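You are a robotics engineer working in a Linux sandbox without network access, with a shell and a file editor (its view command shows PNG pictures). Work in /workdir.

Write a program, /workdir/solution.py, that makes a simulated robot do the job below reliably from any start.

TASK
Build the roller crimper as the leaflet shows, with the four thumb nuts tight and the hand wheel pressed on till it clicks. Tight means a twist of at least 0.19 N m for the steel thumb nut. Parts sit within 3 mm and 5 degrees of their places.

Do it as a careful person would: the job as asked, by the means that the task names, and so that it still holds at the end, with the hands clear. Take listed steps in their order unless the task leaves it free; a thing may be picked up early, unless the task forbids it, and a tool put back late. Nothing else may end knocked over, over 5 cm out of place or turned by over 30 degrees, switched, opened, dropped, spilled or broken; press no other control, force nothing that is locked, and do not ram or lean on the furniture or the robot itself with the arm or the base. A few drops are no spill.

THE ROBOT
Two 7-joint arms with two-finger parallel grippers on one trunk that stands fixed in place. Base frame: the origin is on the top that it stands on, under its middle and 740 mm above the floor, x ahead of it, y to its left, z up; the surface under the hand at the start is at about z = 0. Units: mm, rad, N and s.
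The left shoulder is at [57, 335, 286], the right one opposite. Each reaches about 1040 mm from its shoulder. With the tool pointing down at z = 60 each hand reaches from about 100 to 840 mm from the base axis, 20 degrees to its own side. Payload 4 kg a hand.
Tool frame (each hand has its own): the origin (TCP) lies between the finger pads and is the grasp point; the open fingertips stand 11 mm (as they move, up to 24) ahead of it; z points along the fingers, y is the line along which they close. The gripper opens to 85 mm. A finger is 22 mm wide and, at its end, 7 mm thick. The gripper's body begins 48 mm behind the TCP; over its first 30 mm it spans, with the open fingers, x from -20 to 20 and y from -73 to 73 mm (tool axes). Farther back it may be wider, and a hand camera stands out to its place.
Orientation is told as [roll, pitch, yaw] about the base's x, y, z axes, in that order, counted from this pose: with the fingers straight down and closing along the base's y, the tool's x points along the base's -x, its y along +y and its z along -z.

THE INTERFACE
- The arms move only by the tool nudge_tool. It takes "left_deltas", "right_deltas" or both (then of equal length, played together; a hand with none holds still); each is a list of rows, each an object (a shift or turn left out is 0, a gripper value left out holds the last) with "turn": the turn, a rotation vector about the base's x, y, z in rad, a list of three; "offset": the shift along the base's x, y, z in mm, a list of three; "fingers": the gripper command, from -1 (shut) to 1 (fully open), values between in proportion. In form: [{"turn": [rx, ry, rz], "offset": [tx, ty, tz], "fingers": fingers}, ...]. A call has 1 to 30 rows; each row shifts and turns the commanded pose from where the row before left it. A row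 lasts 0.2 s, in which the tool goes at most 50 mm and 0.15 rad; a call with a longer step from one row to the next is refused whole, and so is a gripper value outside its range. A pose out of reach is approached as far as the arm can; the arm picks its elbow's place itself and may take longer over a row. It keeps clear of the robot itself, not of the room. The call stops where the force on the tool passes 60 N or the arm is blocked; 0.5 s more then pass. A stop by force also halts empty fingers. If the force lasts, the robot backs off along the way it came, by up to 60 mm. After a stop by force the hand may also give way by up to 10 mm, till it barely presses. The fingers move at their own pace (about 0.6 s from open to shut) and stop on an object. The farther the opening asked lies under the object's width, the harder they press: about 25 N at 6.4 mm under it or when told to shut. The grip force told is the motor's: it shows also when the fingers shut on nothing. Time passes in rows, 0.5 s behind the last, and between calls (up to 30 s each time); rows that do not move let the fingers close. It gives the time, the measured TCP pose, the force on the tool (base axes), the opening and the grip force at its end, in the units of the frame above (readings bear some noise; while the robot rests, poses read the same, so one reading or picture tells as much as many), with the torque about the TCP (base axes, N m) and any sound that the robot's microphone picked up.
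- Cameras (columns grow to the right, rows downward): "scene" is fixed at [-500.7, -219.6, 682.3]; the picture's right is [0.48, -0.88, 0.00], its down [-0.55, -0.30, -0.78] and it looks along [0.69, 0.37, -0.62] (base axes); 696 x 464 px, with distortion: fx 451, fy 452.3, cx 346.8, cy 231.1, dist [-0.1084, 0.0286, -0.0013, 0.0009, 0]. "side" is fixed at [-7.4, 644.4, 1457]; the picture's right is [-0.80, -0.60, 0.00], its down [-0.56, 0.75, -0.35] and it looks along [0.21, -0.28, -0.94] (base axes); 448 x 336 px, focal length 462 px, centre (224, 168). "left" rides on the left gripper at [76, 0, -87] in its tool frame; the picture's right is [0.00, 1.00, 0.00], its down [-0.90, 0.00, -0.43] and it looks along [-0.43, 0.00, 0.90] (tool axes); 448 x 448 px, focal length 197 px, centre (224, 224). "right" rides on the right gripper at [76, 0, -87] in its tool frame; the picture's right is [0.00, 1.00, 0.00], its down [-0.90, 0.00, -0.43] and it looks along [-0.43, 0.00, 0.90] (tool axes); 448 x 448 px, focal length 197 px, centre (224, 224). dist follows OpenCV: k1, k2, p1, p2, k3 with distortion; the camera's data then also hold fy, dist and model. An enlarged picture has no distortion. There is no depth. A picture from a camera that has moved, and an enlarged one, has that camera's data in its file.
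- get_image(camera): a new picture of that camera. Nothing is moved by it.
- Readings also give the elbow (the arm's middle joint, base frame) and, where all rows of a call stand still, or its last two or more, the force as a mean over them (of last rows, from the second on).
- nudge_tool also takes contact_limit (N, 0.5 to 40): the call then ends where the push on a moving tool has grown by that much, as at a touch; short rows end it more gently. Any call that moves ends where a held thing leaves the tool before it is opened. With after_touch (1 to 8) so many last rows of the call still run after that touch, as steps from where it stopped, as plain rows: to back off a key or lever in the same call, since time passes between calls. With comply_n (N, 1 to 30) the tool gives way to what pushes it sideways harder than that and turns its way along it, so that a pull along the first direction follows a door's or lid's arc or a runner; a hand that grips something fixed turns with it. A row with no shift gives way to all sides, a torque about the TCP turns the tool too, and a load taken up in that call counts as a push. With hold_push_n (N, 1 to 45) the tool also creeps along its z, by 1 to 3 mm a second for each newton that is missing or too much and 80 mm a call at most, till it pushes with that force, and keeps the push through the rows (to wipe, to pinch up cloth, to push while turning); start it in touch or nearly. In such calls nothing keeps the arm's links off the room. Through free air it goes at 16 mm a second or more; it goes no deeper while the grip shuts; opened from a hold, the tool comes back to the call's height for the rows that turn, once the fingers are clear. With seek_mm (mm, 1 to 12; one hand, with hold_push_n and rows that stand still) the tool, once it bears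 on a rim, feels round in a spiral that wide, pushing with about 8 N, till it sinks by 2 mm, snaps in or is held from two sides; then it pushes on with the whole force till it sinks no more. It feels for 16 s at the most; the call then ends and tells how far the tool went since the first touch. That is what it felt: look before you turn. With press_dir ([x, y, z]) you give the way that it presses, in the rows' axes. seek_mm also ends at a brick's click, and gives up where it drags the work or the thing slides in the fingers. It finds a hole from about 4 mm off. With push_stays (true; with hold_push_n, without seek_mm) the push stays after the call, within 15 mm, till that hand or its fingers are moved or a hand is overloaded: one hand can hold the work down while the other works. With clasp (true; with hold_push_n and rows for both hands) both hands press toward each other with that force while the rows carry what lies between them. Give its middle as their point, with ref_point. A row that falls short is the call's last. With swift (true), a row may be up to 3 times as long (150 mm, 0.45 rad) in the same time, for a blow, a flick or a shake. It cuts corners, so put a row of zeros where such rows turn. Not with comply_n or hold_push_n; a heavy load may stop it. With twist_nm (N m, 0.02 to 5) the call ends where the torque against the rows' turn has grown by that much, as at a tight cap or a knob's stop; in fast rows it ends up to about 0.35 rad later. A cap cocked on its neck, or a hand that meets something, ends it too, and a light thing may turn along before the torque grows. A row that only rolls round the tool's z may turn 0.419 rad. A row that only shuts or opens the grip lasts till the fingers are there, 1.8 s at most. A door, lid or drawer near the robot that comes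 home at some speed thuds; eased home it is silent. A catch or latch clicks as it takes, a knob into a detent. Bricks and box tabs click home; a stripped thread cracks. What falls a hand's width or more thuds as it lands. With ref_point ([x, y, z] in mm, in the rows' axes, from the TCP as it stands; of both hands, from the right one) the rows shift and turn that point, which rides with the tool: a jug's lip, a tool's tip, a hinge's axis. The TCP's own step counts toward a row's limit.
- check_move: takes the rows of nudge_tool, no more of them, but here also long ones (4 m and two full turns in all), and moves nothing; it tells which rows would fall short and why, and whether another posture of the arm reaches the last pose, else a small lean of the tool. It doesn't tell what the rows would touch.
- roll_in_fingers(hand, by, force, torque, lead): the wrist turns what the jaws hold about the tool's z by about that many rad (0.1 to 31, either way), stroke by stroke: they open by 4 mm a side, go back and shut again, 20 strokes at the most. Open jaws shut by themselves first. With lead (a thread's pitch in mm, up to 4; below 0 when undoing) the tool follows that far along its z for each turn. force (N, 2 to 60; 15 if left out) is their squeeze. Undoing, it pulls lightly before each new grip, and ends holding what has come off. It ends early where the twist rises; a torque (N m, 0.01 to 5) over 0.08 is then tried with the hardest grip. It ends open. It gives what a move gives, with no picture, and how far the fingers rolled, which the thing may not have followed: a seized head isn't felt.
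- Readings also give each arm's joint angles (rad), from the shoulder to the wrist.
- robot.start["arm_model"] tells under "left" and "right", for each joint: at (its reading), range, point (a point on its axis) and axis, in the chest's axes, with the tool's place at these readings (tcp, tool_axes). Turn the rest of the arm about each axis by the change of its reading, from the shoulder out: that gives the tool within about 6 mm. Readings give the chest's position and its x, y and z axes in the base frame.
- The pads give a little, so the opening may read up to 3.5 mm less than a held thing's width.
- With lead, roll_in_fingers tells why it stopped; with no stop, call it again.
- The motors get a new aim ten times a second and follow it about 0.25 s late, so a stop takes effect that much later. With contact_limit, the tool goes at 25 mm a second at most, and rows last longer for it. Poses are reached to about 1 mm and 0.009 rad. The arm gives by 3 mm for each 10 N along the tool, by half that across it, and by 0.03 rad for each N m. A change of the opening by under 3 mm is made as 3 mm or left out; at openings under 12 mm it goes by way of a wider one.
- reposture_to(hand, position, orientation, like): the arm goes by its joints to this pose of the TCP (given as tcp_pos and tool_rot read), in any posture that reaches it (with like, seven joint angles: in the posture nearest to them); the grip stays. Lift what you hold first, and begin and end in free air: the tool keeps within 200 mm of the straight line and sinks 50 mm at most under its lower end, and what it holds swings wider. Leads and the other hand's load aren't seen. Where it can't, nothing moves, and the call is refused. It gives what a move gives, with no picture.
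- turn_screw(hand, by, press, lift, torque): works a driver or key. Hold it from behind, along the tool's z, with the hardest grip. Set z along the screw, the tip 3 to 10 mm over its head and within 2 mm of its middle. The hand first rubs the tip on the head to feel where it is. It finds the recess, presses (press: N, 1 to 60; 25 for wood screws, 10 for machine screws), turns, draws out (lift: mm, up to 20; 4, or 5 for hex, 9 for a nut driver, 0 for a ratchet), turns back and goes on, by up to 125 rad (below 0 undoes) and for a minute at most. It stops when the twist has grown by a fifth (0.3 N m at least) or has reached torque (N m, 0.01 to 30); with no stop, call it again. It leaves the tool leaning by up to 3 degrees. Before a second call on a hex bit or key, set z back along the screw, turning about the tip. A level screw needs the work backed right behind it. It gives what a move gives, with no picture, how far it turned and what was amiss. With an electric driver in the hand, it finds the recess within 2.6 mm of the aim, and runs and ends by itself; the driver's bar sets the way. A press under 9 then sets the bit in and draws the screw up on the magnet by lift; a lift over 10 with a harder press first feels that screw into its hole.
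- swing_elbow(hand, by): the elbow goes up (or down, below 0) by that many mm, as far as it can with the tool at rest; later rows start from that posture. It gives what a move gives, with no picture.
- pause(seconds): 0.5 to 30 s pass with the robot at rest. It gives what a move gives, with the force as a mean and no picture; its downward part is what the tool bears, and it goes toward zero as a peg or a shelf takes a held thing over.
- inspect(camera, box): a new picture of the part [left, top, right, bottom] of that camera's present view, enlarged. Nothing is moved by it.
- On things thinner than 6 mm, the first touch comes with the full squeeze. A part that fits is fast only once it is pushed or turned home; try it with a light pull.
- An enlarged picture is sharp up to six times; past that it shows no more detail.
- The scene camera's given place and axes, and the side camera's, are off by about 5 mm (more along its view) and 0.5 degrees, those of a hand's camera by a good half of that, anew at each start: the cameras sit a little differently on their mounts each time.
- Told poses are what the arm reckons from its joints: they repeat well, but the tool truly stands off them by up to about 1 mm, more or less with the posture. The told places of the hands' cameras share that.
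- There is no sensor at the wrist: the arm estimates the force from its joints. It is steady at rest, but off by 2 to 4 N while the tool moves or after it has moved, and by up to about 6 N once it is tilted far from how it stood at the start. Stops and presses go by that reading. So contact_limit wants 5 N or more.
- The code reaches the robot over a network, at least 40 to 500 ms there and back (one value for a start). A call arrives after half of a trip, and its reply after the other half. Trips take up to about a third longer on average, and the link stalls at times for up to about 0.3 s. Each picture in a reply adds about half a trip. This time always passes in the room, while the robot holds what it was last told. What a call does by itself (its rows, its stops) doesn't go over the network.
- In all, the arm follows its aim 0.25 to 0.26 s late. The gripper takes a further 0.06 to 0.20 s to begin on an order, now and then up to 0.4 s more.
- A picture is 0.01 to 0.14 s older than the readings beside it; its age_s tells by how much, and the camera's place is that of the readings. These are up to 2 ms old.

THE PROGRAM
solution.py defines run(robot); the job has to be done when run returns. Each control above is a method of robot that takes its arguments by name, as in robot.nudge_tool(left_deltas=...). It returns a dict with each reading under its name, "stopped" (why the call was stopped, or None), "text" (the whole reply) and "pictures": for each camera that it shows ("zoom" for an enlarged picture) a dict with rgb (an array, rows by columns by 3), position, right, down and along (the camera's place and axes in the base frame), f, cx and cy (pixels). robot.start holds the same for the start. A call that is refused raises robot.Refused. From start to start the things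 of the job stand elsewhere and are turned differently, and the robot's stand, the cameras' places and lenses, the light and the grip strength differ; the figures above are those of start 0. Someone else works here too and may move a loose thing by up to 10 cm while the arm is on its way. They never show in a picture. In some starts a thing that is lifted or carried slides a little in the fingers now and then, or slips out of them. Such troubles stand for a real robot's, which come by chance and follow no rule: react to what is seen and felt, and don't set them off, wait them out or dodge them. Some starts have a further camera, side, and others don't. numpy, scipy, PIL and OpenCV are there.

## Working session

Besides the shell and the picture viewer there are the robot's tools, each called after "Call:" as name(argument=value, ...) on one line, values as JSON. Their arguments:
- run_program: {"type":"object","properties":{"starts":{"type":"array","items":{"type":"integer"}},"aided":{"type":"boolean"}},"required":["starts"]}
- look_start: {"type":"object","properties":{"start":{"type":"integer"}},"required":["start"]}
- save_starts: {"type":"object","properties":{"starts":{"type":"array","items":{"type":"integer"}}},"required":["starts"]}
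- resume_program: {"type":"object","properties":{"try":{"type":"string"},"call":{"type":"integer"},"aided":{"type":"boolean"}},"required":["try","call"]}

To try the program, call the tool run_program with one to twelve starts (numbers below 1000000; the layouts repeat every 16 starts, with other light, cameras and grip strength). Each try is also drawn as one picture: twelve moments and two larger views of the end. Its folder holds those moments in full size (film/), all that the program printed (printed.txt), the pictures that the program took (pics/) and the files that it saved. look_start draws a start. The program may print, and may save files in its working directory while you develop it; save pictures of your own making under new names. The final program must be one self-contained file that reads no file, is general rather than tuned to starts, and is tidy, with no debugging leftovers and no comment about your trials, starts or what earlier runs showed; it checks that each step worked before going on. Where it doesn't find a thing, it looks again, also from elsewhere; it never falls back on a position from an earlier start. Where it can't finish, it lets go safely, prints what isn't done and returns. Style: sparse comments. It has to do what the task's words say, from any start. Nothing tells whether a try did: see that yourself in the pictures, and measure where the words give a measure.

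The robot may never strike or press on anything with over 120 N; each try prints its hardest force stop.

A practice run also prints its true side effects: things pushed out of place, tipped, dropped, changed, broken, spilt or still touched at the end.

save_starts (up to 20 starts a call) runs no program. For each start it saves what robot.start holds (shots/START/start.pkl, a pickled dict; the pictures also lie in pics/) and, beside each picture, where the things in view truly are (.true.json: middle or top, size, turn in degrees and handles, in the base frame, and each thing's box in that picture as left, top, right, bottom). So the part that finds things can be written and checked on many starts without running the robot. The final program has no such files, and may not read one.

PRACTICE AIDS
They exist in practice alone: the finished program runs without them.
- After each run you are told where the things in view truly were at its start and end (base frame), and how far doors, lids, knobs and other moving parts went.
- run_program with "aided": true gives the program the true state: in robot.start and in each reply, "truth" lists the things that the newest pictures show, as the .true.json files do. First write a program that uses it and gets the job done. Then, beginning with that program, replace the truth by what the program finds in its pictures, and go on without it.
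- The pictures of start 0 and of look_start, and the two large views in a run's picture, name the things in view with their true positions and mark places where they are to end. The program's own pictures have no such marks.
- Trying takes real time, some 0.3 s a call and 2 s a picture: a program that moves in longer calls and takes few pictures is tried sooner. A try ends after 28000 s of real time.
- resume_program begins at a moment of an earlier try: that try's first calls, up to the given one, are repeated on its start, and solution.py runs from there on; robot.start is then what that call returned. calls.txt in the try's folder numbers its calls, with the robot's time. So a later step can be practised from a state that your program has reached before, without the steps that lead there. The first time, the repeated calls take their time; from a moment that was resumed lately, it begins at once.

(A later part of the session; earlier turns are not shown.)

```bash
cd /workdir && cat src/30_vision.py src/40_find.py
```

```text
# ---------------------------------------------------------------- pictures and outlines

def tints(rgb):
    """Redness, blueness and brightness, all as logarithms; colours that glare has bleached are restored."""
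    r, g, b = np.moveaxis(np.log(rgb + 8), -1, 0)
    glare = ramp(rgb[..., 1], 195, 255) ** 2
    return np.stack([(1 + 2.2 * glare) * (r - g), (1 + 2.2 * glare) * (b - g), g + .4 * glare], -1)


def table_tint(pictures):
    t = np.vstack([tints(p['rgb'][::3, ::3].astype(np.float32)).reshape(-1, 3) for p in pictures])
    brown = (t[:, 0] > .11) & (t[:, 0] < .4) & (t[:, 1] > -.42) & (t[:, 1] < -.05) & (t[:, 2] > 4.1)
    return np.median(t[brown] if brown.sum() > 200 else t, 0)


class View:
    """A picture with its camera; blind lists the solids that are known to stand in the way."""

    def __init__(self, picture, table, mount=np.eye(4), blind=()):
        self.rgb = np.asarray(picture['rgb'], np.float32)
        axes = np.column_stack([picture['right'], picture['down'], picture['along']])
        self.told = pose(picture['position'], Rotation.from_matrix(axes).as_matrix())
        self.pose = self.told @ mount
        self.f = picture['f']
        self.centre = np.array([picture['cx'], picture['cy']]) - .5
        self.bulge = picture.get('dist', (0, 0))[:2]
        self.size = np.array(self.rgb.shape[1::-1])
        self.table, self.blind = table, []
        self.hide(blind)

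    def hide(self, solids):
        rays = self.rays(grid((0, self.size[0]), (0, self.size[1])))
        middle = unit(rays.sum(0))
        for solid in solids:
            way = solid[0][:3, 3] - self.eye
            spread = np.arccos((rays @ middle).min()) + np.arcsin(min(norm(solid[1]) / norm(way), 1))
            if norm(way) < norm(solid[1]) or np.arccos(unit(way) @ middle) < spread + .05:
                self.blind.append(solid)
        self.__dict__.pop('clear', None)

    @property
    def eye(self):
        return self.pose[:3, 3]

    def project(self, points, camera=None):
        T = self.pose if camera is None else camera
        d = (points - T[:3, 3]) @ T[:3, :3]
        xy = d[..., :2] / np.maximum(d[..., 2:], 1e-2)
        if self.bulge[0]:
            r = np.minimum((xy ** 2).sum(-1, keepdims=True), 2)
            xy = xy * (1 + self.bulge[0] * r + self.bulge[1] * r * r)
        return self.centre + self.f * xy

    def rays(self, uv):
        xy = bent = (uv - self.centre) / self.f
        for _ in range(3):
            r = (xy ** 2).sum(1, keepdims=True)
            xy = bent / (1 + self.bulge[0] * r + self.bulge[1] * r * r)
        return unit(np.c_[xy, np.ones(len(xy))]) @ self.pose[:3, :3].T

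    def on_level(self, uv, z):
        d = self.rays(uv)
        return self.eye + d * (z - self.eye[2]) / np.minimum(d[:, 2:], -1e-3)

    def scale(self, point):
        """Pixels to the millimetre at this point."""
        return self.f / max((point - self.eye) @ self.pose[:3, 2], 1)

    def sees(self, points, grow=.5):
        uv = self.project(points)
        return ((uv > 2) & (uv < self.size - 3)).all(-1) & ~hidden(self.blind, self.eye, points, grow)

    def sample(self, image, uv):
        flat = np.clip(uv, -9, 9999).astype(np.float32).reshape(-1, 2)
        rows = np.pad(flat, ((0, -len(flat) % 256), (0, 0))).reshape(-1, 256, 2)
        out = cv2.remap(image, rows, None, cv2.INTER_LINEAR, borderMode=cv2.BORDER_REPLICATE)
        return out.reshape(-1, *image.shape[2:])[:len(flat)].reshape(*uv.shape[:-1], *image.shape[2:])

    @cached_property
    def colours(self):
        """For each colour, how much each pixel has of it, from 0 to 1."""
        tint = tints(cv2.GaussianBlur(self.rgb, (0, 0), .8)) - self.table.astype(np.float32)
        a, b, light = np.moveaxis(tint, -1, 0)
        table = ramp(np.abs(a), .1, .06) * ramp(np.abs(b), .15, .1)
        weight, lit = (cv2.blur(cv2.blur(m, (91, 91)), (61, 61)) for m in (table, table * light))
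        light = light - lit / (weight + .02)
        green = ramp(-a - b, .15, .25) * ramp(-a, .2, .28) * ramp(b, -.22, -.12)
        grey = ramp(-a, .06, .13) * ramp(a, -.4, -.32) * ramp(np.abs(b - .14), .28, .18) * (1 - green)
        warm = ramp(a, -.35, -.27) * ramp(a, .3, .2)
        dark = ramp(-light, .7, 1) * ramp(np.abs(a + .1), .25, .17) * (1 - green)
        return {'table': table, 'green': green, 'red': ramp(a, .18, .36), 'blue': ramp(-a, .25, .4) * ramp(b, .25, .4),
                'yellow': ramp(-b, .14, .32) * warm, 'gold': ramp(-b, .1, .3) * warm,
                'wood': ramp(-b, .05, .13) * ramp(-b, .75, .55) * warm,
                'mark': ramp(-b, .1, .25) * ramp(light, .1, .3),
                'steel': grey, 'white': grey * ramp(light, -.35, .15),
                'black': np.maximum(grey * ramp(light, .35, .1), dark)}

    @cached_property
    def clear(self):
        return self.free_of(self.blind)

    def free_of(self, solids):
        """One for each pixel that shows none of these solids."""
        mask = np.zeros(self.size[::-1], np.uint8)
        for solid in solids:
            points = hull_points(solid, 3)
            depth = (points - self.eye) @ self.pose[:3, 2] - 5
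            cuts = [a + (b - a) * da / (da - db) for a, da in zip(points, depth) if da > 0
                    for b, db in zip(points[depth < 0], depth[depth < 0])]
            if (depth > 0).any():
                uv = self.project(np.vstack([points[depth > 0], *cuts]))
                cv2.fillConvexPoly(mask, cv2.convexHull(uv.astype(np.int32)), 1)
        mask[[0, -1]] = mask[:, [0, -1]] = 1
        return 1 - mask.astype(np.float32)

    def shows(self, name, points, unseen=0.):
        """The colour's share at points on the table."""
        return self.sample(unseen + (self.colours[name] - unseen) * self.clear, self.project(points))


class Outline:
    """Points along edges. tone is the colour step expected from their left to their right, if any."""

    def __init__(self):
        self.pieces = []

    def add(self, points, tangents, tone=(0, 0, 0), weight=1., keep=True):
        n = len(points)
        rows = np.c_[points, np.broadcast_to(tangents, (n, 3)), np.tile(tone, (n, 1)), np.full(n, weight)]
        self.pieces.append(rows[np.broadcast_to(keep, n)])

    def line(self, a, b, step, trim=1.5, **options):
        a, b = np.array(a, float), np.array(b, float)
        length = norm(b - a)
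        k = np.linspace(trim, length - trim, max(int(length / step), 2))[:, None]
        self.add(a + k * unit(b - a), unit(b - a), **options)

    def ring(self, centre, axis, radius, count, facing=None, **options):
        """A circle, anticlockwise about axis; with facing, only the side that is turned toward that eye."""
        u = unit(np.cross(axis, EY))
        angles = np.arange(count)[:, None] * 2 * np.pi / count
        out = np.cos(angles) * u + np.sin(angles) * np.cross(axis, u)
        points = centre + radius * out
        keep = True if facing is None else (unit(facing - points) * out).sum(1) > .15
        self.add(points, np.cross(axis, out), keep=keep, **options)

    def flanks(self, a, b, radius, eye, *spread, **options):
        """The two lines that bound a cylinder as seen from eye."""
        a, b = np.array(a, float), np.array(b, float)
        axis = unit(b - a)
        toward = eye - a - axis * (axis @ (eye - a))
        if norm(toward) > 1.5 * radius:
            k = radius / norm(toward)
            for s in (-1, 1):
                out = radius * (k * unit(toward) + s * np.sqrt(1 - k * k) * np.cross(axis, unit(toward)))
                self.line(a + out, b + out, *spread, **options)

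    @property
    def weight(self):
        return sum(rows[:, 9].sum() for rows in self.pieces)

    def placed(self, T, view):
        """Points, tangents, tones and weights of what the view can see with the model at T."""
        rows = np.vstack(self.pieces)
        rows = rows[view.sees(carry(T, rows[:, :3]))]
        return rows[:, :3], rows[:, 3:6], rows[:, 6:9], rows[:, 9]


BRIGHTER, GROOVE = (.58, .58, .58), 5.4


def plate_outline(eye):
    out = Outline()
    corners = np.array([(-144.6, -74.7), (144.6, -74.7), (144.6, 74.7), (-144.6, 74.7)])
    for a, b in zip(corners, np.roll(corners, -1, 0)):
        a, b = np.r_[a, PLATE_TOP], np.r_[b, PLATE_TOP]
        if (eye - a) @ np.cross(unit(b - a), EZ) < 5:
            out.line(a, b, 5, 3, tone=(.7, -.7, 0))
    for x in (-30, 0, 30):
        corners = np.array([(x - 9.25, -70.1, PLATE_TOP), (x + 9.25, -70.1, PLATE_TOP), (x, -47.5, PLATE_TOP)])
        for a, b in zip(corners, np.roll(corners, -1, 0)):
            out.line(a, b, 3, 3, tone=(-.85, -.5, 0), weight=1.01)
    for x, y in PINS:
        out.ring(np.array([x, y, PIN_TOP]), EZ, 3.05, 10, tone=(-.9, -.2, -.4), weight=.5)
    return out


def part_outline(kind, eye):
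    out, half = Outline(), kind.half
    if kind.form == 'bar':
        for along, (j, k) in enumerate([(1, 2), (0, 2), (0, 1)]):
            for sj, sk in itertools.product((-1, 1), repeat=2):
                a = -half.copy()
                a[j], a[k] = sj * half[j], sk * half[k]
                b = a + 2 * half * np.eye(3)[along]
                sight = unit(eye - (a + b) / 2)
                low, high = sorted([sj * sight[j], sk * sight[k]])
                if high > 0 and not 0 < low < .1:
                    pieces = [(a, a + 29 * EX), (b - 29 * EX, b)] if along == 0 and sk in kind.grooves else [(a, b)]
                    for piece in pieces:
                        out.line(*piece, max(kind.size[along] / 30, 2), weight=1. if low <= 0 else .7)
        for s, side in itertools.product(kind.grooves, (-1, 1)):
            if s * eye[2] > half[2] + .2 * norm(eye):
                out.line((GROOVE * side, -9, s * half[2]), (GROOVE * side, 9, s * half[2]), 2)
            if side * eye[1] > half[1] + .2 * norm(eye):
                a = np.linspace(.3, np.pi - .3, 10)[:, None]
                out.add((0, side * half[1], s * half[2]) + GROOVE * (np.cos(a) * EX - s * np.sin(a) * EZ),
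                        np.sin(a) * EX + s * np.cos(a) * EZ, weight=1.5)
    elif kind.form == 'ring':
        for i, (a, b, radius) in enumerate(kind.sections()):
            ends = np.array([a, kind.sections()[0][0] if i else b])[:, None] * EZ
            if not i or eye[2] < .1 * norm(eye):
                out.flanks(*ends, radius, eye, 2, .7, weight=.6)
                for end, side in zip(ends, (-1, 1)):
                    face = side * (eye - end)[2] > .1 * norm(eye)
                    out.ring(end, EZ, radius, 40 - 16 * i, None if face else eye, weight=1. if face else .4)
    elif kind is WHEEL:
        x, radius = half[:2]
        out.flanks(-10 * EX, 10 * EX, radius, eye, 1.5)
        for side in (-1, 1):
            if side * eye[0] > x + .1 * norm(eye):
                out.ring(side * x * EX, EX, radius - 2.1, 50)
                out.ring((x + .75 if side > 0 else -x) * EX, EX, 11.75 if side > 0 else 6.1, 24, weight=1.5)
            else:
                out.ring(side * 10 * EX, EX, radius, 60, eye)
    else:
        for a, b, radius in kind.sections():
            out.flanks(a * EX, b * EX, radius, eye, max((b - a) / 40, 2))
            for x, s in ((a, -1), (b, 1)):
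                if radius > 5 or abs(x) in (136, STUB_END):
                    out.ring(x * EX, EX, radius, int(2 * radius) + 12, None if s * (eye[0] - x) > 10 else eye)
    side = 1 if eye[2] > 0 else -1
    if abs(eye[2]) > half[2] + .2 * norm(eye):
        for x in kind.holes:
            out.ring(np.array([x, 0, side * kind.half[2]]), side * EZ, kind.bore, 20, tone=BRIGHTER, weight=1.5)
    return out


def normals(view, points, tangents, camera=None):
    uv = view.project(points, camera)
    t = unit(view.project(points + .05 * tangents, camera) - uv)
    return uv, np.stack([-t[..., 1], t[..., 0]], -1)


def steps_across(view, uv, n, tones, reach):
    """Where the picture has an edge near each point: offset along n in pixels, and its strength."""
    s = np.arange(-np.ceil(reach) - 3, np.ceil(reach) + 3.1, .5)
    across = uv[:, None] + s[:, None] * n[:, None]
    along = (n[:, ::-1] * [1, -1])[:, None]
    strip = sum(view.sample(view.rgb, across + k * along) for k in (-1.3, 0, 1.3)) / 3
    step, s = strip[:, 4:] - strip[:, :-4], s[2:-2]
    strength = np.where(tones.any(1)[:, None], np.einsum('nsc,nc->ns', step, tones), norm(step, axis=2))
    best = (strength * (1 - .6 * (s / (reach + 2)) ** 2))[:, 4:-4].argmax(1) + 4
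    near = np.take_along_axis(strength, best[:, None] + np.arange(-4, 5), 1)
    share = np.maximum(near - .5 * near[:, 4:5], 0) + 1e-9
    peaked = near[:, 4] >= .9 * near.max(1)
    return s[best] + share @ np.arange(-2, 2.1, .5) / share.sum(1), near[:, 4] * peaked


def edge_equations(view, outline, place, x, reach, free=None):
    """Normal equations that draw an outline onto the picture's edges; place(x) is (model, camera)."""
    T, camera = place(x)
    points, tangents, tones, weights = outline(carry(inv(T), camera[:3, 3])).placed(T, view)
    if len(points) < 8:
        return np.zeros((len(x), len(x))), np.zeros(len(x)), np.zeros(0), weights[:0]
    uv, n = normals(view, carry(T, points), tangents @ T[:3, :3].T, camera)
    offset, strength = steps_across(view, uv, n, tones, reach)
    J = np.zeros((len(uv), len(x)))
    for j in range(len(x)) if free is None else free:
        T, camera = place(x + 1e-4 * np.eye(len(x))[j])
        J[:, j] = ((view.project(carry(T, points), camera) - uv) * n).sum(1) / 1e-4
    trust = ramp(strength, 3, 14)
    w = weights * trust / (1 + (offset / (.3 * reach + .15)) ** 2) ** 1.5 / .6 ** 2
    return J.T @ (w[:, None] * J), J.T @ (w * offset), ramp(strength, 4, 8) * (np.abs(offset) < 1.5), weights


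Fit = namedtuple('Fit', 'pose share weight')


def fit(views, outline, T, spread, reach, axes=np.eye(4), rounds=10):
    """Refines a pose, held back by spread along and about these axes; share tells how many edges were met."""
    frame = pose(T[:3, 3], axes[:3, :3])
    own, x, stiffness = inv(frame) @ T, np.zeros(6), np.diag(1 / np.array(spread, float) ** 2)
    for k in (1, 1, .7, .5, .3, .2, .1, .1, 0, 0)[-rounds:]:
        A, b, met, weights = stiffness.copy(), -stiffness @ x, [], []
        for view in views:
            pixels = max(k * reach * view.scale(T[:3, 3]), 1.5)
            a, c, m, w = edge_equations(view, outline, lambda y: (frame @ twist(y) @ own, view.pose), x, pixels)
            A, b, met, weights = A + a, b + c, np.r_[met, m], np.r_[weights, w]
        x += np.linalg.solve(A, b)
    return Fit(frame @ twist(x) @ own, met @ weights / max(weights.sum(), 25), weights.sum())


def sweep(views, kind, poses, offsets, step):
    """Tries the part's outline at each pose plus each offset; gives the poses that agree best with the views."""
    grains, found = [], []
    for view in views:
        smooth = cv2.GaussianBlur(view.rgb, (0, 0), 1.2)
        gx, gy = (cv2.Sobel(smooth, -1, *order) / 8 for order in ((1, 0), (0, 1)))
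        grain = np.dstack([(gx * gx - gy * gy).sum(2), 2 * (gx * gy).sum(2)]) / \
< truncated lines 303-304 >
...view.scale(poses[0][:3, 3])))
    for T in poses:
        scores = np.zeros(len(offsets))
        for view, grain in zip(views, grains):
            points, tangents, _, weights = kind.outline(carry(inv(T), view.eye)).placed(T, view)
            if len(points) >= 8:
                some = slice(None, None, len(points) // 70 + 1)
                uv, n = normals(view, carry(T, points[some]), tangents[some] @ T[:3, :3].T)
                expected = np.c_[n[:, 0] ** 2 - n[:, 1] ** 2, 2 * n[:, 0] * n[:, 1]] * weights[some, None]
                moves = (view.project(T[:3, 3] + offsets) - view.project(T[:3, 3]))[:, None]
                scores += view.sample(grain, uv + moves).reshape(len(offsets), -1) @ expected.ravel() \
                    / max(weights[some].sum(), 25)
        found.append((scores.max(), shift(*offsets[scores.argmax()]) @ T))
    return [T for _, T in sorted(found, key=lambda item: -item[0])]


# ---------------------------------------------------------------- finding things

def find_plate(views):
    """The plate's rough pose from any pictures, or None."""
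    cell, xs, ys = 4, np.arange(-200, 900, 4), np.arange(-700, 700, 4)
    points = np.c_[grid(xs, ys), np.full(len(xs) * len(ys), PLATE_TOP)]
    green = sum(v.shows('green', points) for v in views)
    brown = sum(v.shows('table', points) for v in views)
    evidence = ((green - brown) / np.maximum(green + brown, 1)).reshape(len(xs), -1).astype(np.float32)
    offsets = grid(*[np.arange(-190, 191, cell)] * 2)
    best = (0, None)
    for yaw in np.radians(np.arange(0, 180, 2)):
        beyond = (np.abs(offsets @ turn(yaw * EZ)[:2, :2]) - [145, 75]).max(1)
        kernel = (beyond < 0) / (beyond < 0).sum() - ((beyond > 0) & (beyond < 24)) / 3000
        score = cv2.matchTemplate(evidence, kernel.reshape(96, 96).astype(np.float32), cv2.TM_CCORR)
        i, j = np.unravel_index(score.argmax(), score.shape)
        if score[i, j] > best[0]:
            best = score[i, j], shift(xs[i] + 190, ys[j] + 190) @ turn(yaw * EZ)
    if best[0] < .6:
        return None
    marks = grid(np.arange(-46, 47, 2), np.arange(-74, -40, 2), [PLATE_TOP])
    options = [best[1], best[1] @ turn(np.pi * EZ)]
    yellow = [sum(v.shows('mark', carry(T, marks)).mean() for v in views) for T in options]
    return options[np.argmax(yellow)] if max(yellow) > max(.05, 2 * min(yellow)) else None


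def calibrate(views, plate):
    """Fits the plate and the camera's place on its mount to several views of one hand."""
    x = np.zeros(9 + 6 * len(views))
    spread = np.r_[15, 15, .08, [3] * 3, [.007] * 3, np.tile([.35] * 3 + [.001] * 3, len(views))]
    stiffness = np.diag(1 / spread ** 2)
    for reach in (6, 6, 4, 3, 2, 1, .6, 0, 0):
        A, b, shares = stiffness.copy(), -stiffness @ x, []
        for i, view in enumerate(views):
            own = slice(9 + 6 * i, 15 + 6 * i)
            a, c, met, weights = edge_equations(
                view, plate_outline,
                lambda y: (plate @ shift(y[0], y[1]) @ turn(y[2] * EZ), view.told @ twist(y[3:9] + y[own])),
                x, max(reach * view.scale(plate[:3, 3]), 1.5), [*range(9), *range(own.start, own.stop)])
            A, b = A + a, b + c
            shares.append(met @ weights / max(weights.sum(), 60))
        x += np.linalg.solve(A, b)
    return plate @ shift(x[0], x[1]) @ turn(x[2] * EZ), twist(x[3:9]), np.median(shares)


def find_leaflet(views, plate):
    """Pose of the middle of the leaflet's lower edge, or None."""
    w = LEAFLET_SIZE[0] / 2
    up = np.array([0, np.cos(LEAFLET_SLOPE), np.sin(LEAFLET_SLOPE)])
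    along, rise = np.linspace(6 - w, w - 6, 21), np.linspace(8, 100, 8)
    paper = np.array([x * EX + 7 * up for x in along] + [s * (w - 6) * EX + r * up for s in (-1, 1) for r in rise])
    around = np.array([(x, -7, 0) for x in along] + [s * (w + 7) * EX + r * up for s in (-1, 1) for r in rise])

    def scores(options):
        total, seen = 0, 1e-3
        for view in views:
            inner, outer = (np.vstack([carry(T, p) for T in options]) for p in (paper, around))
            both = view.sees(inner) & view.sees(outer)
            step = view.sample(view.colours['white'], view.project(inner)) - \
                view.sample(view.colours['white'], view.project(outer))
            total = total + (step * both).reshape(len(options), -1).sum(1)
            seen = seen + both.reshape(len(options), -1).sum(1)
        return total / np.maximum(seen, 30)

    best = plate @ shift(y=190)
    for x, y, yaw in ((np.arange(-100, 101, 12), np.arange(-80, 81, 7), np.arange(-.12, .13, .04)),
                      (np.arange(-15, 16, 3), np.arange(-8, 9, 2), np.arange(-.03, .04, .01))):
        options = [best @ shift(a, b) @ turn(c * EZ) for a, b, c in grid(x, y, yaw)]
        found = scores(options)
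        best = options[found.argmax()]
    return best if found.max() > .3 else None


def leaflet_solids(T):
    w, h = LEAFLET_SIZE
    return moved(T @ turn(LEAFLET_SLOPE * EX), [box((0, h / 2, -100), (w / 2 + 3, h / 2 + 3, 104))])


def find_table(views, plate):
    """The table's least and greatest x and y in the plate's frame."""
    steps = np.arange(-1000, 1001, 10)
    points = carry(plate, grid(steps, steps, [0]))
    brown = sum(view.shows('table', points) > .5 for view in views).reshape(len(steps), -1) > 0
    seen = sum(view.sample(view.clear, view.project(points)) for view in views).reshape(len(steps), -1) > 0
    edges = []
    for on, known, across in ((brown, seen, np.abs(steps) < 300), (brown.T, seen.T, np.abs(steps) < 550)):
        off = steps[(on[:, across].sum(1) < .25 * known[:, across].sum(1)) & (known[:, across].mean(1) > .2)]
        edges.append([max(off[off < -300], default=-700), min(off[off > 300], default=700)])
    return np.array(edges, float).T


def matches(view, kind, near, reach, least=.4):
    """Places within reach of near where the part's silhouette fits its colour, as (score, pose)."""
    cell = np.interp(max(kind.size), [16, 70, 220], [1, 1.6, 2.5])
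    lean = norm((view.eye - near)[:2]) / (view.eye[2] - near[2])
    n = int((norm(kind.half[:2]) + kind.half[2] * min(lean, 2) * 1.3 + 8) / cell)
    m = n + int(reach / cell)
    points = near + cell * grid(np.arange(-m, m + 1), np.arange(-m, m + 1), [0])
    evidence = view.shows(kind.colour, points, .35).reshape(2 * m + 1, -1)
    yaws = [0] if kind.form == 'ring' else np.arange(0, np.pi, np.pi / (60 if kind.size[0] > 100 else 30))
    corners, scores = hull_points(kind.solids()[0]), []
    blur = int(2 * max(4, 2.5 / view.scale(near)) / cell) | 1
    for yaw in yaws:
        rays = carry(pose(near) @ turn(yaw * EZ), corners) - view.eye
        flat = (view.eye + rays * (near[2] - view.eye[2]) / rays[:, 2:] - near)[:, 1::-1] / cell + n
        inside = np.zeros((2 * n + 1, 2 * n + 1), np.uint8)
        cv2.fillConvexPoly(inside, cv2.convexHull(np.round(16 * flat).astype(np.int32)), 1, shift=4)
        band = cv2.dilate(inside, np.ones((blur + 2, blur + 2), np.uint8)) - cv2.dilate(inside, None)
        inside = cv2.erode(inside, None)
        kernel = inside / max(inside.sum(), 1) - band / max(band.sum(), 1)
        scores.append(cv2.matchTemplate(evidence, kernel.astype(np.float32), cv2.TM_CCORR))
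    best, which = np.max(scores, 0), np.argmax(scores, 0)
    peaks = (best > least) & (best == cv2.dilate(best, np.ones((int(24 / cell) | 1,) * 2, np.uint8)))
    return sorted(((float(best[i, j]), pose(near + cell * np.array([i + n - m, j + n - m, 0])) @
                    turn(yaws[which[i, j]] * EZ)) for i, j in np.argwhere(peaks)), key=lambda found: -found[0])


def sightings(view, kind, allowed):
    """Every place where the view seems to show this kind of part; allowed tells which points may hold one."""
    mask = (view.colours[kind.colour] * view.clear > .5).astype(np.uint8)
    uv = np.argwhere(mask)[:, ::-1]
    points = view.on_level(uv, kind.rest)
    wrong = ~allowed(points)
    mask[uv[wrong, 1], uv[wrong, 0]] = 0
    count, labels = cv2.connectedComponents(cv2.morphologyEx(mask, cv2.MORPH_CLOSE, np.ones((3, 3), np.uint8)))
    found = []
    for label in range(1, count):
        blob = points[(labels[uv[:, 1], uv[:, 0]] == label) & ~wrong]
        if len(blob) < 12:
            continue
        extent, middle = np.ptp(blob, axis=0).max(), (blob.min(0) + blob.max(0)) / 2
        area = len(blob) / view.scale(middle) ** 2 / (kind.size[0] * kind.size[1])
        if area > .25 and .4 * max(kind.size) < extent < 2 * max(kind.size) + 90:
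            found += matches(view, kind, middle, 10 + abs(extent - kind.size[0]) / 2)
    return found


def pointing(view, kind, T):
    """Above zero if the drive roller's stub, or the wheel's red face, is at the +x end of this pose."""
    if kind is WHEEL:
        side = np.sign(carry(inv(T), view.eye)[0])
        face = carry(T, grid([side * kind.half[0]], np.arange(-9, 10, 2), np.arange(-9, 10, 2)))
        return side * (view.shows('red', face).mean() - .15)
    ends = [carry(T, s * grid(np.arange(139, 153), np.arange(-3, 4), [0])) for s in (1, -1)]
    bare = [view.shows('table', end, .5).mean() + view.shows('green', end).mean() for end in ends]
    return bare[1] - bare[0]


class Carving:
    """For the space round a point: how far the views agree that a part's colour is there (1) or nothing is (-1)."""

    def __init__(self, views, evidence, kind, point, ground):
        self.cell = np.interp(kind.size[0], (16, 70, 220), (1, 2, 3))
        across = np.arange(-1, 1, self.cell / (20 + kind.size[0])) * (20 + kind.size[0])
        axes = point[0] + across, point[1] + across, np.arange(-2 * self.cell, 165, self.cell)
        self.points = grid(*axes)
        values = np.mean([view.sample(cv2.GaussianBlur(image, (0, 0), .5 * self.cell * view.scale(point)),
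                                      view.project(self.points)) for view, image in zip(views, evidence)], 0)
        likely = np.flatnonzero(values > -.5)
        values[likely[distance(ground, self.points[likely]) < -1]] = -1
        self.values = values.reshape([len(axis) for axis in axes])
        frame, half, radius = kind.solids()[0]
        body = grid(*[np.linspace(1 - h, h - 1, 9 if h > 30 else 4) for h in half])
        if radius:
            body[:, :2] *= (np.abs(body[:, :2]).max(1) / norm(body[:, :2], axis=1))[:, None]
        self.body = carry(frame, body)

    def fill(self, poses):
        """How well the part's body agrees with the carving at each pose."""
        points = self.body @ np.swapaxes(poses[..., :3, :3], -1, -2) + poses[..., None, :3, 3]
        cells = np.moveaxis(np.round((points - self.points[0]) / self.cell).astype(int), -1, 0)
        return self.values.flat[np.ravel_multi_index(cells, self.values.shape, 'clip')].mean(-1)

    def search(self):
        """Poses with a good fill, the best first, climbed to from random ones."""
        dice, length = np.random.default_rng(0), norm(self.body, axis=1).max()
        weights = np.exp(10. * self.values.ravel())
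        poses = np.tile(np.eye(4), (9000, 1, 1))
        poses[:, :3, 3] = self.points[dice.choice(len(weights), len(poses), p=weights / weights.sum())]
        angles = dice.uniform(-np.pi, np.pi, (len(poses), 3))
        angles[:, 1] *= dice.choice((0, .1, .5), len(poses))
        poses[:, :3, :3] = Rotation.from_euler('xyz', angles).as_matrix()
        poses = poses[np.argsort(-self.fill(poses))[:120]]
        for step in np.geomspace(.2 * length, .2 * self.cell, 30):
            spins = dice.normal(0, [.25, .7 * step / length, .7 * step / length], (20, len(poses), 3))
            trials = np.tile(poses, (len(spins) + 1, 1, 1, 1))
            trials[1:, :, :3, :3] @= Rotation.from_rotvec(spins.reshape(-1, 3)).as_matrix().reshape(*spins.shape, 3)
            trials[1:, :, :3, 3] += dice.normal(0, step, spins.shape) * dice.random(spins.shape) ** 2
            poses = trials[self.fill(trials).argmax(0), np.arange(len(poses))]
        kept = []
        for T in poses[np.argsort(-self.fill(poses))]:
            if all(gap(T, S)[0] > 4 + .15 * length or (length > 35 and abs(T[:3, 0] @ S[:3, 0]) < .98) for S in kept):
                kept.append(T)
        return kept


def attitudes(kind, T):
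    """The poses that a carving may not tell from T."""
    if kind.form == 'bar':
        return [T @ turn(roll * EX) for roll in np.arange(12) * np.pi / 6]
    if kind.form == 'roller':
        return [T, T @ turn(np.pi * EZ)]
    return [pose(T[:3, 3]) @ turn(yaw * EZ) @ turn(pitch * EY) @ turn(np.pi / 2 * np.cross(kind.axis, EZ))
            for pitch in np.linspace(0, np.pi, 13)
            for yaw in np.linspace(0, 2 * np.pi, int(24 * np.sin(pitch)) + 1, endpoint=False)]


def locate(views, evidence, kind, point, ground, source):
    """The part of this kind that the views show near a point; ground is what it may lie on.

    A part that looks the same either way up is taken to have tipped away from the point source.
    """
    def judged(T, askew):
        spread = [3, 3, 3, .2, .2, .2] if askew else [3, 3, .15, 1e-4, 1e-4, .1]
        T = fit(views, kind.outline, T, spread, 1.2 if kind.form == 'roller' else 2.5).pose
        fits = [fit([view], kind.outline, T, [.5] * 3 + [.003] * 3, .5, rounds=2) for view in views]
        enough = .7 * sum(kind.outline(carry(inv(T), view.eye)).weight for view in views)
        share = .3 + sum((f.share - .3) * f.weight for f in fits) / max(sum(f.weight for f in fits), enough)
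        loose = ramp(spacing(ground, beads(moved(T, kind.solids()))), 5, 25)
        part = Part(kind, kind.tidy(T), (1 - trust) * share + trust * carving.fill(T) - .15 * loose - .05 * askew, askew)
        part.info = share, carving.fill(T)  #dbg
        return part

    def merit(part):
        return part.score + .02 * part.pose[2, 2] + .01 * part.pose[:3, 2] @ unit((part.pose[:3, 3] - source) * [1, 1, 0])

    trust = .4 if kind.form == 'roller' else .15 if kind is NUT else .25
    carving, found = Carving(views, evidence, kind, point, ground), []
    step = np.interp(kind.size[0], (16, 70), (1.2, 1.8))
    across = step * np.arange(-3, 4)
    levels = (0, PLATE_TOP, kind.rest - kind.half[2]) if kind.cradled else (0, PLATE_TOP)
    for rough in carving.search()[:4]:
        poses = attitudes(kind, rough)
        flats = [flat for T in poses for flat in (kind.laid(T, level) for level in levels)
                 if gap(flat, T)[0] < 12 and gap(flat, T)[1] < (.35 if kind.form == 'bar' else .13)]
        found += [judged(T, True) for T in sweep(views, kind, poses, grid(across, across, across - step), step)[:6]]
        if flats:
            found += [judged(T, False) for T in sweep(views, kind, flats, grid(across, across, [0]), step)[:10]]
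    best = max(found, key=merit)
    best = max([best] + [judged(kind.laid(best.pose, level), False) for level in levels], key=merit)
    return max((judged(best.pose @ turn(np.pi * v), best.askew) for v in (0 * EX, EX, EY, EZ)), key=merit)
```

```bash
cd /workdir && cat src/50_arm.py src/60_bench.py
```

```text
# ---------------------------------------------------------------- one arm

class Arm:
    """pose is where the tool is, aim is where it was last told to be."""

    def __init__(self, robot, side):
        self.robot, self.side = robot, side
        self.mount = np.eye(4)
        self.part, self.grasp, self.span = None, None, 0
        self.read(robot.start)
        self.aim = self.pose

    def read(self, reply):
        def value(name):
            return np.array(reply[f'{self.side}_{name}'], float)
        self.pose = pose(value('tcp_pos'), Rotation.from_euler('xyz', value('tool_rot')).as_matrix()) @ DOWN
        self.q, self.elbow = value('joint angles') * JOINT_SIGNS[self.side], value('elbow')
        self.width, self.force = float(value('grip_width')), value('wrist_force')
        self.reply = reply

    @property
    def held(self):
        """The pose of the held part."""
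        return self.pose @ self.grasp

    def use(self, control, **arguments):
        self.read(getattr(self.robot, control)(hand=self.side, **arguments))
        self.aim = self.pose

    def reposture(self, T):
        """Goes to a pose in the plain elbow-up posture that the planning assumes."""
        self.use('reposture_to', position=T[:3, 3].tolist(),
                 orientation=Rotation.from_matrix((T @ DOWN)[:3, :3]).as_euler('xyz').tolist(),
                 like=(joints(self.side, T) * JOINT_SIGNS[self.side]).tolist())

    def rows(self, poses):
        return [{'offset': (B[:3, 3] - A[:3, 3]).tolist(), 'turn': rotvec(B @ inv(A)).tolist()}
                for A, B in zip([self.aim, *poses], poses)]

    def play(self, poses, width=None, **options):
        """Runs through these poses; False if the arm was stopped or fell short."""
        for i in range(0, len(poses), 30):
            rows = self.rows(poses[i:i + 30])
            if width is not None:
                rows[0]['fingers'] = float(np.clip(width / 42.5 - 1, -1, 1))
            self.read(self.robot.nudge_tool(**{f'{self.side}_deltas': rows}, **options))
            self.aim = poses[i + len(rows) - 1]
            if self.reply['stopped']:
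                self.aim = self.pose
                tell(self, 'STOP')  #dbg
            if self.part and (self.width < self.span - 5 or 'left the tool' in (self.reply['stopped'] or '')):
                part, self.part = self.part, None
                raise Astray(f'the {part.kind.name} slipped out of the fingers', self.held[:3, 3])
            apart, angle = gap(self.aim, self.pose)
            if apart > 3 or angle > .03 or 'hold_push_n' in options:
                self.aim = self.pose
            if self.reply['stopped'] or apart > 8:
                return False
        return True

    def line(self, goal, step=30., rest=0, **options):
        apart, angle = gap(self.aim, goal)
        n = int(max(apart / step, angle / min(.12, step / 100))) + 1
        return self.play([blend(self.aim, goal, (i + 1) / n) for i in range(n)] + [goal] * rest, **options)

    def nudge(self, offset):
        """Shifts the aim; gives how far the tool itself went that way."""
        start = self.pose
        self.line(shift(*offset) @ self.aim, 2)
        return (self.pose - start)[:3, 3] @ unit(offset)

    def push(self, force, direction, rows=6, **options):
        self.play([self.aim] * rows, hold_push_n=force, press_dir=list(map(float, direction)), **options)

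    def grip(self, width):
        self.play([self.aim], width)

    def let_go(self, spare):
        part, self.part = self.part, None
        self.grip(self.span + spare)
        return part

    def load(self):
        return moved(self.grasp, self.part.kind.solids()) if self.part else []

    def solids(self):
        return moved(self.pose, gripper(self.width) + self.load()) + links(self.side, self.elbow, self.pose)

    def picture(self, points=None):
        """A picture of the hand's camera, enlarged to just hold these points."""
        if points is None:
            return self.robot.get_image(camera=self.side)['pictures'][self.side]
        local = carry(inv(self.pose @ LENS @ self.mount), points)
        uv = np.clip(PIXELS / 2 + FOCAL * local[:, :2] / np.maximum(local[:, 2:], 1), 0, PIXELS)
        half = np.clip(np.ptp(uv, axis=0).max() / 2, 38, PIXELS / 2)
        middle = np.clip((uv.min(0) + uv.max(0)) / 2, half, PIXELS - half)
        frame = [int(round(c)) for c in np.r_[middle - half, middle + half]]
        return self.robot.inspect(camera=self.side, box=frame)['pictures']['zoom']


def perch(side, azimuth, radius=310, height=340, roll=0.):
    out = turn(azimuth * EZ) @ shift(radius, 0, height)
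    return shift(*SHOULDERS[side][:2]) @ out @ turn((np.pi + roll) * EZ) @ DOWN


def facing(side, point, roll=0.):
    """The tool upright at a point, its camera turned by roll from the side away from the arm's base."""
    x, y = (point - SHOULDERS[side])[:2]
    return perch(side, np.arctan2(y, x), np.hypot(x, y), point[2], roll)


def clearance(side, postures, shape, obstacles):
    """The least gap between the obstacles and the arm in these postures; shape holds the hand's beads."""
    spheres, k = [], np.linspace(0, 1, 8)[:, None]
    for q in postures:
        elbow, T = chain(side, q)
        wrist = T[:3, 3] - WRIST * T[:3, 2]
        arm = np.r_[elbow + .6 * k * (SHOULDERS[side] - elbow), elbow + k * (wrist - elbow)]
        spheres += [np.c_[carry(T, shape[:, :3]), shape[:, 3]], np.c_[arm, np.r_[75 - 20 * k, 75 - 27 * k]]]
    return spacing(obstacles, np.vstack(spheres))


def route(side, start, goal, shape, obstacles, margin=22):
    """Tool poses, a row apart, of a free way between two poses; None if there is none."""
    ends = [joints(side, start), joints(side, goal)]
    if ends[0] is None or not in_reach(ends[1]):
        return None
    room = [min(clearance(side, [q], shape, obstacles) - 3, margin) for q in ends]
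    poses = [shift(z=rise) @ T @ shift(z=-back) for T in (start, goal)
             for rise, back in ((50, 0), (110, 0), (190, 0), (280, 0), (0, 80), (60, 80), (0, 160))]
    dice, low, high = np.random.default_rng(0), np.minimum(*ends), np.maximum(*ends)
    for radius in np.r_[dice.uniform(150, 600, 70), dice.uniform(130, 230, 30)]:
        q = dice.uniform(low, high)
        poses.append(perch(side, q[0] + dice.normal(0, .3), radius, dice.uniform(180, 450), dice.normal(0, .3) - q[6]))
    vias = [q for q in (joints(side, T) for T in poses) if in_reach(q)]
    nodes = np.array(ends + [q for q in vias if clearance(side, [q], shape, obstacles) >= margin])
    lengths = norm((nodes[:, None] - nodes) * [450, 450, 0, 350, 300, 300, 150], axis=2) + 40
    free = set()

    def between(i, j, step):
        return np.linspace(nodes[i], nodes[j], int(lengths[i, j] / step) + 2)[1:]

    for _ in range(1500):
        before = dijkstra(lengths, indices=0, return_predecessors=True)[1]
        if before[1] < 0:
            break
        path = [1]
        while path[0]:
            path.insert(0, before[path[0]])
        for i, j in zip(path, path[1:]):
            need, postures = min([margin] + [room[k] for k in (i, j) if k < 2]), between(i, j, 25)
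            middle_first = sorted(range(len(postures)), key=lambda k: (k + 1) % 6 * 99 + abs(k - len(postures) / 2))
            if (i, j) in free or all(clearance(side, [postures[k]], shape, obstacles) >= need for k in middle_first):
                free.add((i, j))
            else:
                lengths[i, j] = lengths[j, i] = 0
                break
        else:
            rows = [start]
            for i, j in zip(path, path[1:]):
                fine = [chain(side, q)[1] for q in between(i, j, 6)]
                for T, after in zip(fine, fine[1:]):
                    apart, angle = gap(rows[-1], after)
                    if apart > 42 or angle > .135:
                        rows.append(T)
                rows += [fine[-1]] * 2
            return rows[1:]
    return None


# ---------------------------------------------------------------- moving about the bench

class Bench:
    """What is known about the table, and how the arms get about on it."""
    HEADROOM = box((0, 0, -50), (2000, 2000, 105))

    def __init__(self, robot):
        self.robot = robot
        self.arms = [Arm(robot, side) for side in SHOULDERS]
        self.tints = {}
        self.plate, self.edges = None, None
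        self.fixtures, self.walls = POST + column('left') + column('right'), []
        self.loose, self.fitted, self.cradles = [], [], {}
        self.perches = {side: [] for side in SHOULDERS}

    def other(self, arm):
        return self.arms[arm is self.arms[0]]

    def built(self):
        pegs = [] if self.plate is None else moved(self.plate, PEGS)
        return pegs + [solid for part in self.fitted for solid in part.solids()]

    def scenery(self, but=None):
        return self.fixtures + self.built() + [s for part in self.loose if part is not but for s in part.solids()]

    def stands(self):
        """The plate itself and the cradles."""
        cradles = {part.kind: part.cradle() for part in self.loose if part.kind.cradled}
        return moved(self.plate, [SLAB]) + list({**cradles, **self.cradles}.values())

    def view(self, camera, picture, of_load=False):
        blind = list(self.fixtures)
        for arm in self.arms:
            own = moved(arm.pose, fingers(arm.width) + ([] if of_load else arm.load()))
            blind += own if arm.side == camera else arm.solids()
        blind = [s for s in blind if distance([s], np.array([picture['position']]))[0] > 0]
        if camera not in self.tints:
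            self.tints[camera] = table_tint([picture])
        mounts = {arm.side: arm.mount for arm in self.arms}
        return View(picture, self.tints[camera], mounts.get(camera, np.eye(4)), blind)

    def look(self, arm, solids=(), margin=0., of_load=False):
        """A view of the hand's camera, enlarged to hold these solids."""
        points = np.vstack([hull_points(solid, margin) for solid in solids]) if solids else None
        return self.view(arm.side, arm.picture(points), of_load)

    def room(self, arm, poses, width, obstacles):
        postures = [joints(arm.side, T) for T in poses]
        if not all(map(in_reach, postures)):
            return -np.inf
        return clearance(arm.side, postures, hand(round(width)), obstacles + self.walls)

    def way(self, arm, goal, alone=False):
        obstacles = self.scenery() + self.walls + [self.HEADROOM] + ([] if alone else self.other(arm).solids())
        return route(arm.side, arm.aim, goal, beads(gripper(arm.width) + arm.load()), obstacles)

    def unwind(self, arm):
        """Undoes a twist between the shoulder's first and third joints, with the upper arm upright."""
        spots = [T for T in self.perches[arm.side] if joints(arm.side, T)[1] < .1
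                 and self.room(arm, [T], 85, self.other(arm).solids()) > 60]
        for T in sorted(spots, key=lambda T: gap(T, arm.pose)[0]):
            rows = self.way(arm, T)
            if rows and arm.play(rows):
                print('unwind', arm.side, arm.q)  #dbg
                return arm.reposture(T)

    def go(self, arm, goal, width=None):
        if abs(arm.q[2]) > 1:
            self.unwind(arm)
        rows = self.way(arm, goal)
        if not rows:
            raise Trouble(f'the {arm.side} arm finds no free way')
        if not arm.play(rows, width):
            print('held up', arm.q, joints(arm.side, goal), arm.pose[:3, 3], goal[:3, 3])  #dbg
            raise Trouble(f'the {arm.side} arm was held up on its way')
        if norm(arm.elbow - chain(arm.side, joints(arm.side, goal))[0]) > 80:
            arm.use('swing_elbow', by=150)

    def travel(self, arm, goal, width=None, then=()):
        """Goes to a pose by a free way; the other arm makes room for that and for the poses in then."""
        rows = self.way(arm, goal, alone=True) or []
        self.park(self.other(arm), self.reaching(arm, [arm.pose, *rows[::4], goal, *then]))
        self.go(arm, goal, width)

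    @contextmanager
    def visit(self, arm, above, goal, width=None):
        """Brings the hand to a pose above its goal, and back there afterwards whatever has happened."""
        self.travel(arm, above, width, [goal])
        try:
            yield
        finally:
            arm.line(pose(above[:3, 3], arm.aim[:3, :3]), 25)

    def park(self, arm, busy):
        """Takes an idle arm well away from the solids in busy."""
        def room(T):
            return clearance(arm.side, [joints(arm.side, T)], hand(85), busy)

        here = room(arm.pose) if joints(arm.side, arm.pose) is not None else 0
        if here < 110:
            options = [(.05 * gap(T, arm.pose)[0] - min(room(T), 200), T) for T in self.perches[arm.side]]
            for _, T in sorted(options, key=lambda option: option[0])[:6]:
                if room(T) > here + 10 and self.way(arm, T):
                    return self.go(arm, T)

    def reaching(self, arm, poses):
        """The solids of this arm at these tool poses."""
        return [solid for T in poses if joints(arm.side, T) is not None for solid in
                moved(T, gripper(40)) + links(arm.side, chain(arm.side, joints(arm.side, T))[0], T)]

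    def overview(self):
        """More and more views of the table, the later ones from high above whatever may stand on it."""
        views = [self.view(camera, picture) for camera, picture in self.robot.start['pictures'].items()]
        for arm in self.arms:
            arm.line(shift(z=max(390 - arm.pose[2, 3], 0)) @ arm.aim, 45)
            x, y = (arm.pose[:3, 3] - SHOULDERS[arm.side])[:2]
            arm.reposture(perch(arm.side, np.arctan2(y, x), 340, 390))
        yield views
        self.walls = [box((0, 0, 0), (2000, 2000, 290))]
        for azimuth, roll, arm in itertools.product((0, .6, -.6), (1.5, -1.5), self.arms):
            T = perch(arm.side, azimuth, 420, 390, roll)
            if self.way(arm, T):
                self.go(arm, T)
                views.append(self.look(arm))
                yield views

    def get_bearings(self):
        for views in self.overview():
            plate = find_plate(views)
            leaflet = None if plate is None else find_leaflet(views, plate)
            if leaflet is not None:
                break
        else:
            raise Trouble('the base plate and the leaflet are not found')
        self.plate = plate
        self.edges = low, high = find_table(views, plate)
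        self.fixtures += leaflet_solids(leaflet)
        self.walls = moved(plate, [box((0, high[1] + 500, 0), (2000, 500, 2000)),
                                   box((low[0] - 600, 0, 0), (500, 2000, 2000)),
                                   box((high[0] + 600, 0, 0), (500, 2000, 2000)),
                                   box((0, low[1] - 650, 0), (2000, 500, 2000))])
        for arm in self.arms:
            perches = [perch(arm.side, a, radius) for a in np.arange(-2.7, 2.8, .3) for radius in (280, 440, 600)]
            self.perches[arm.side] = [T for T in perches if self.room(arm, [T], 85, self.scenery()) > 35]
        return views

    def calibrate(self, arm):
        """Measures the plate's pose and the seat of this hand's camera from three sides."""
        for _ in range(3):
            views = []
            for roll in (-1.7, 0, 1.7):
                self.travel(arm, facing(arm.side, carry(self.plate, (0, -10, 205)), roll), 85)
                views.append(self.look(arm, moved(self.plate, [SLAB]), 5))
            plate, mount, share = calibrate(views, self.plate)
            print('calibrate', arm.side, round(share, 2))  #dbg
            if share > .6:
                self.plate, arm.mount = plate, mount
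                return
            plate = find_plate(views + [self.look(arm)])
            self.plate = self.plate if plate is None else plate
        raise Trouble('the base plate cannot be measured')
```

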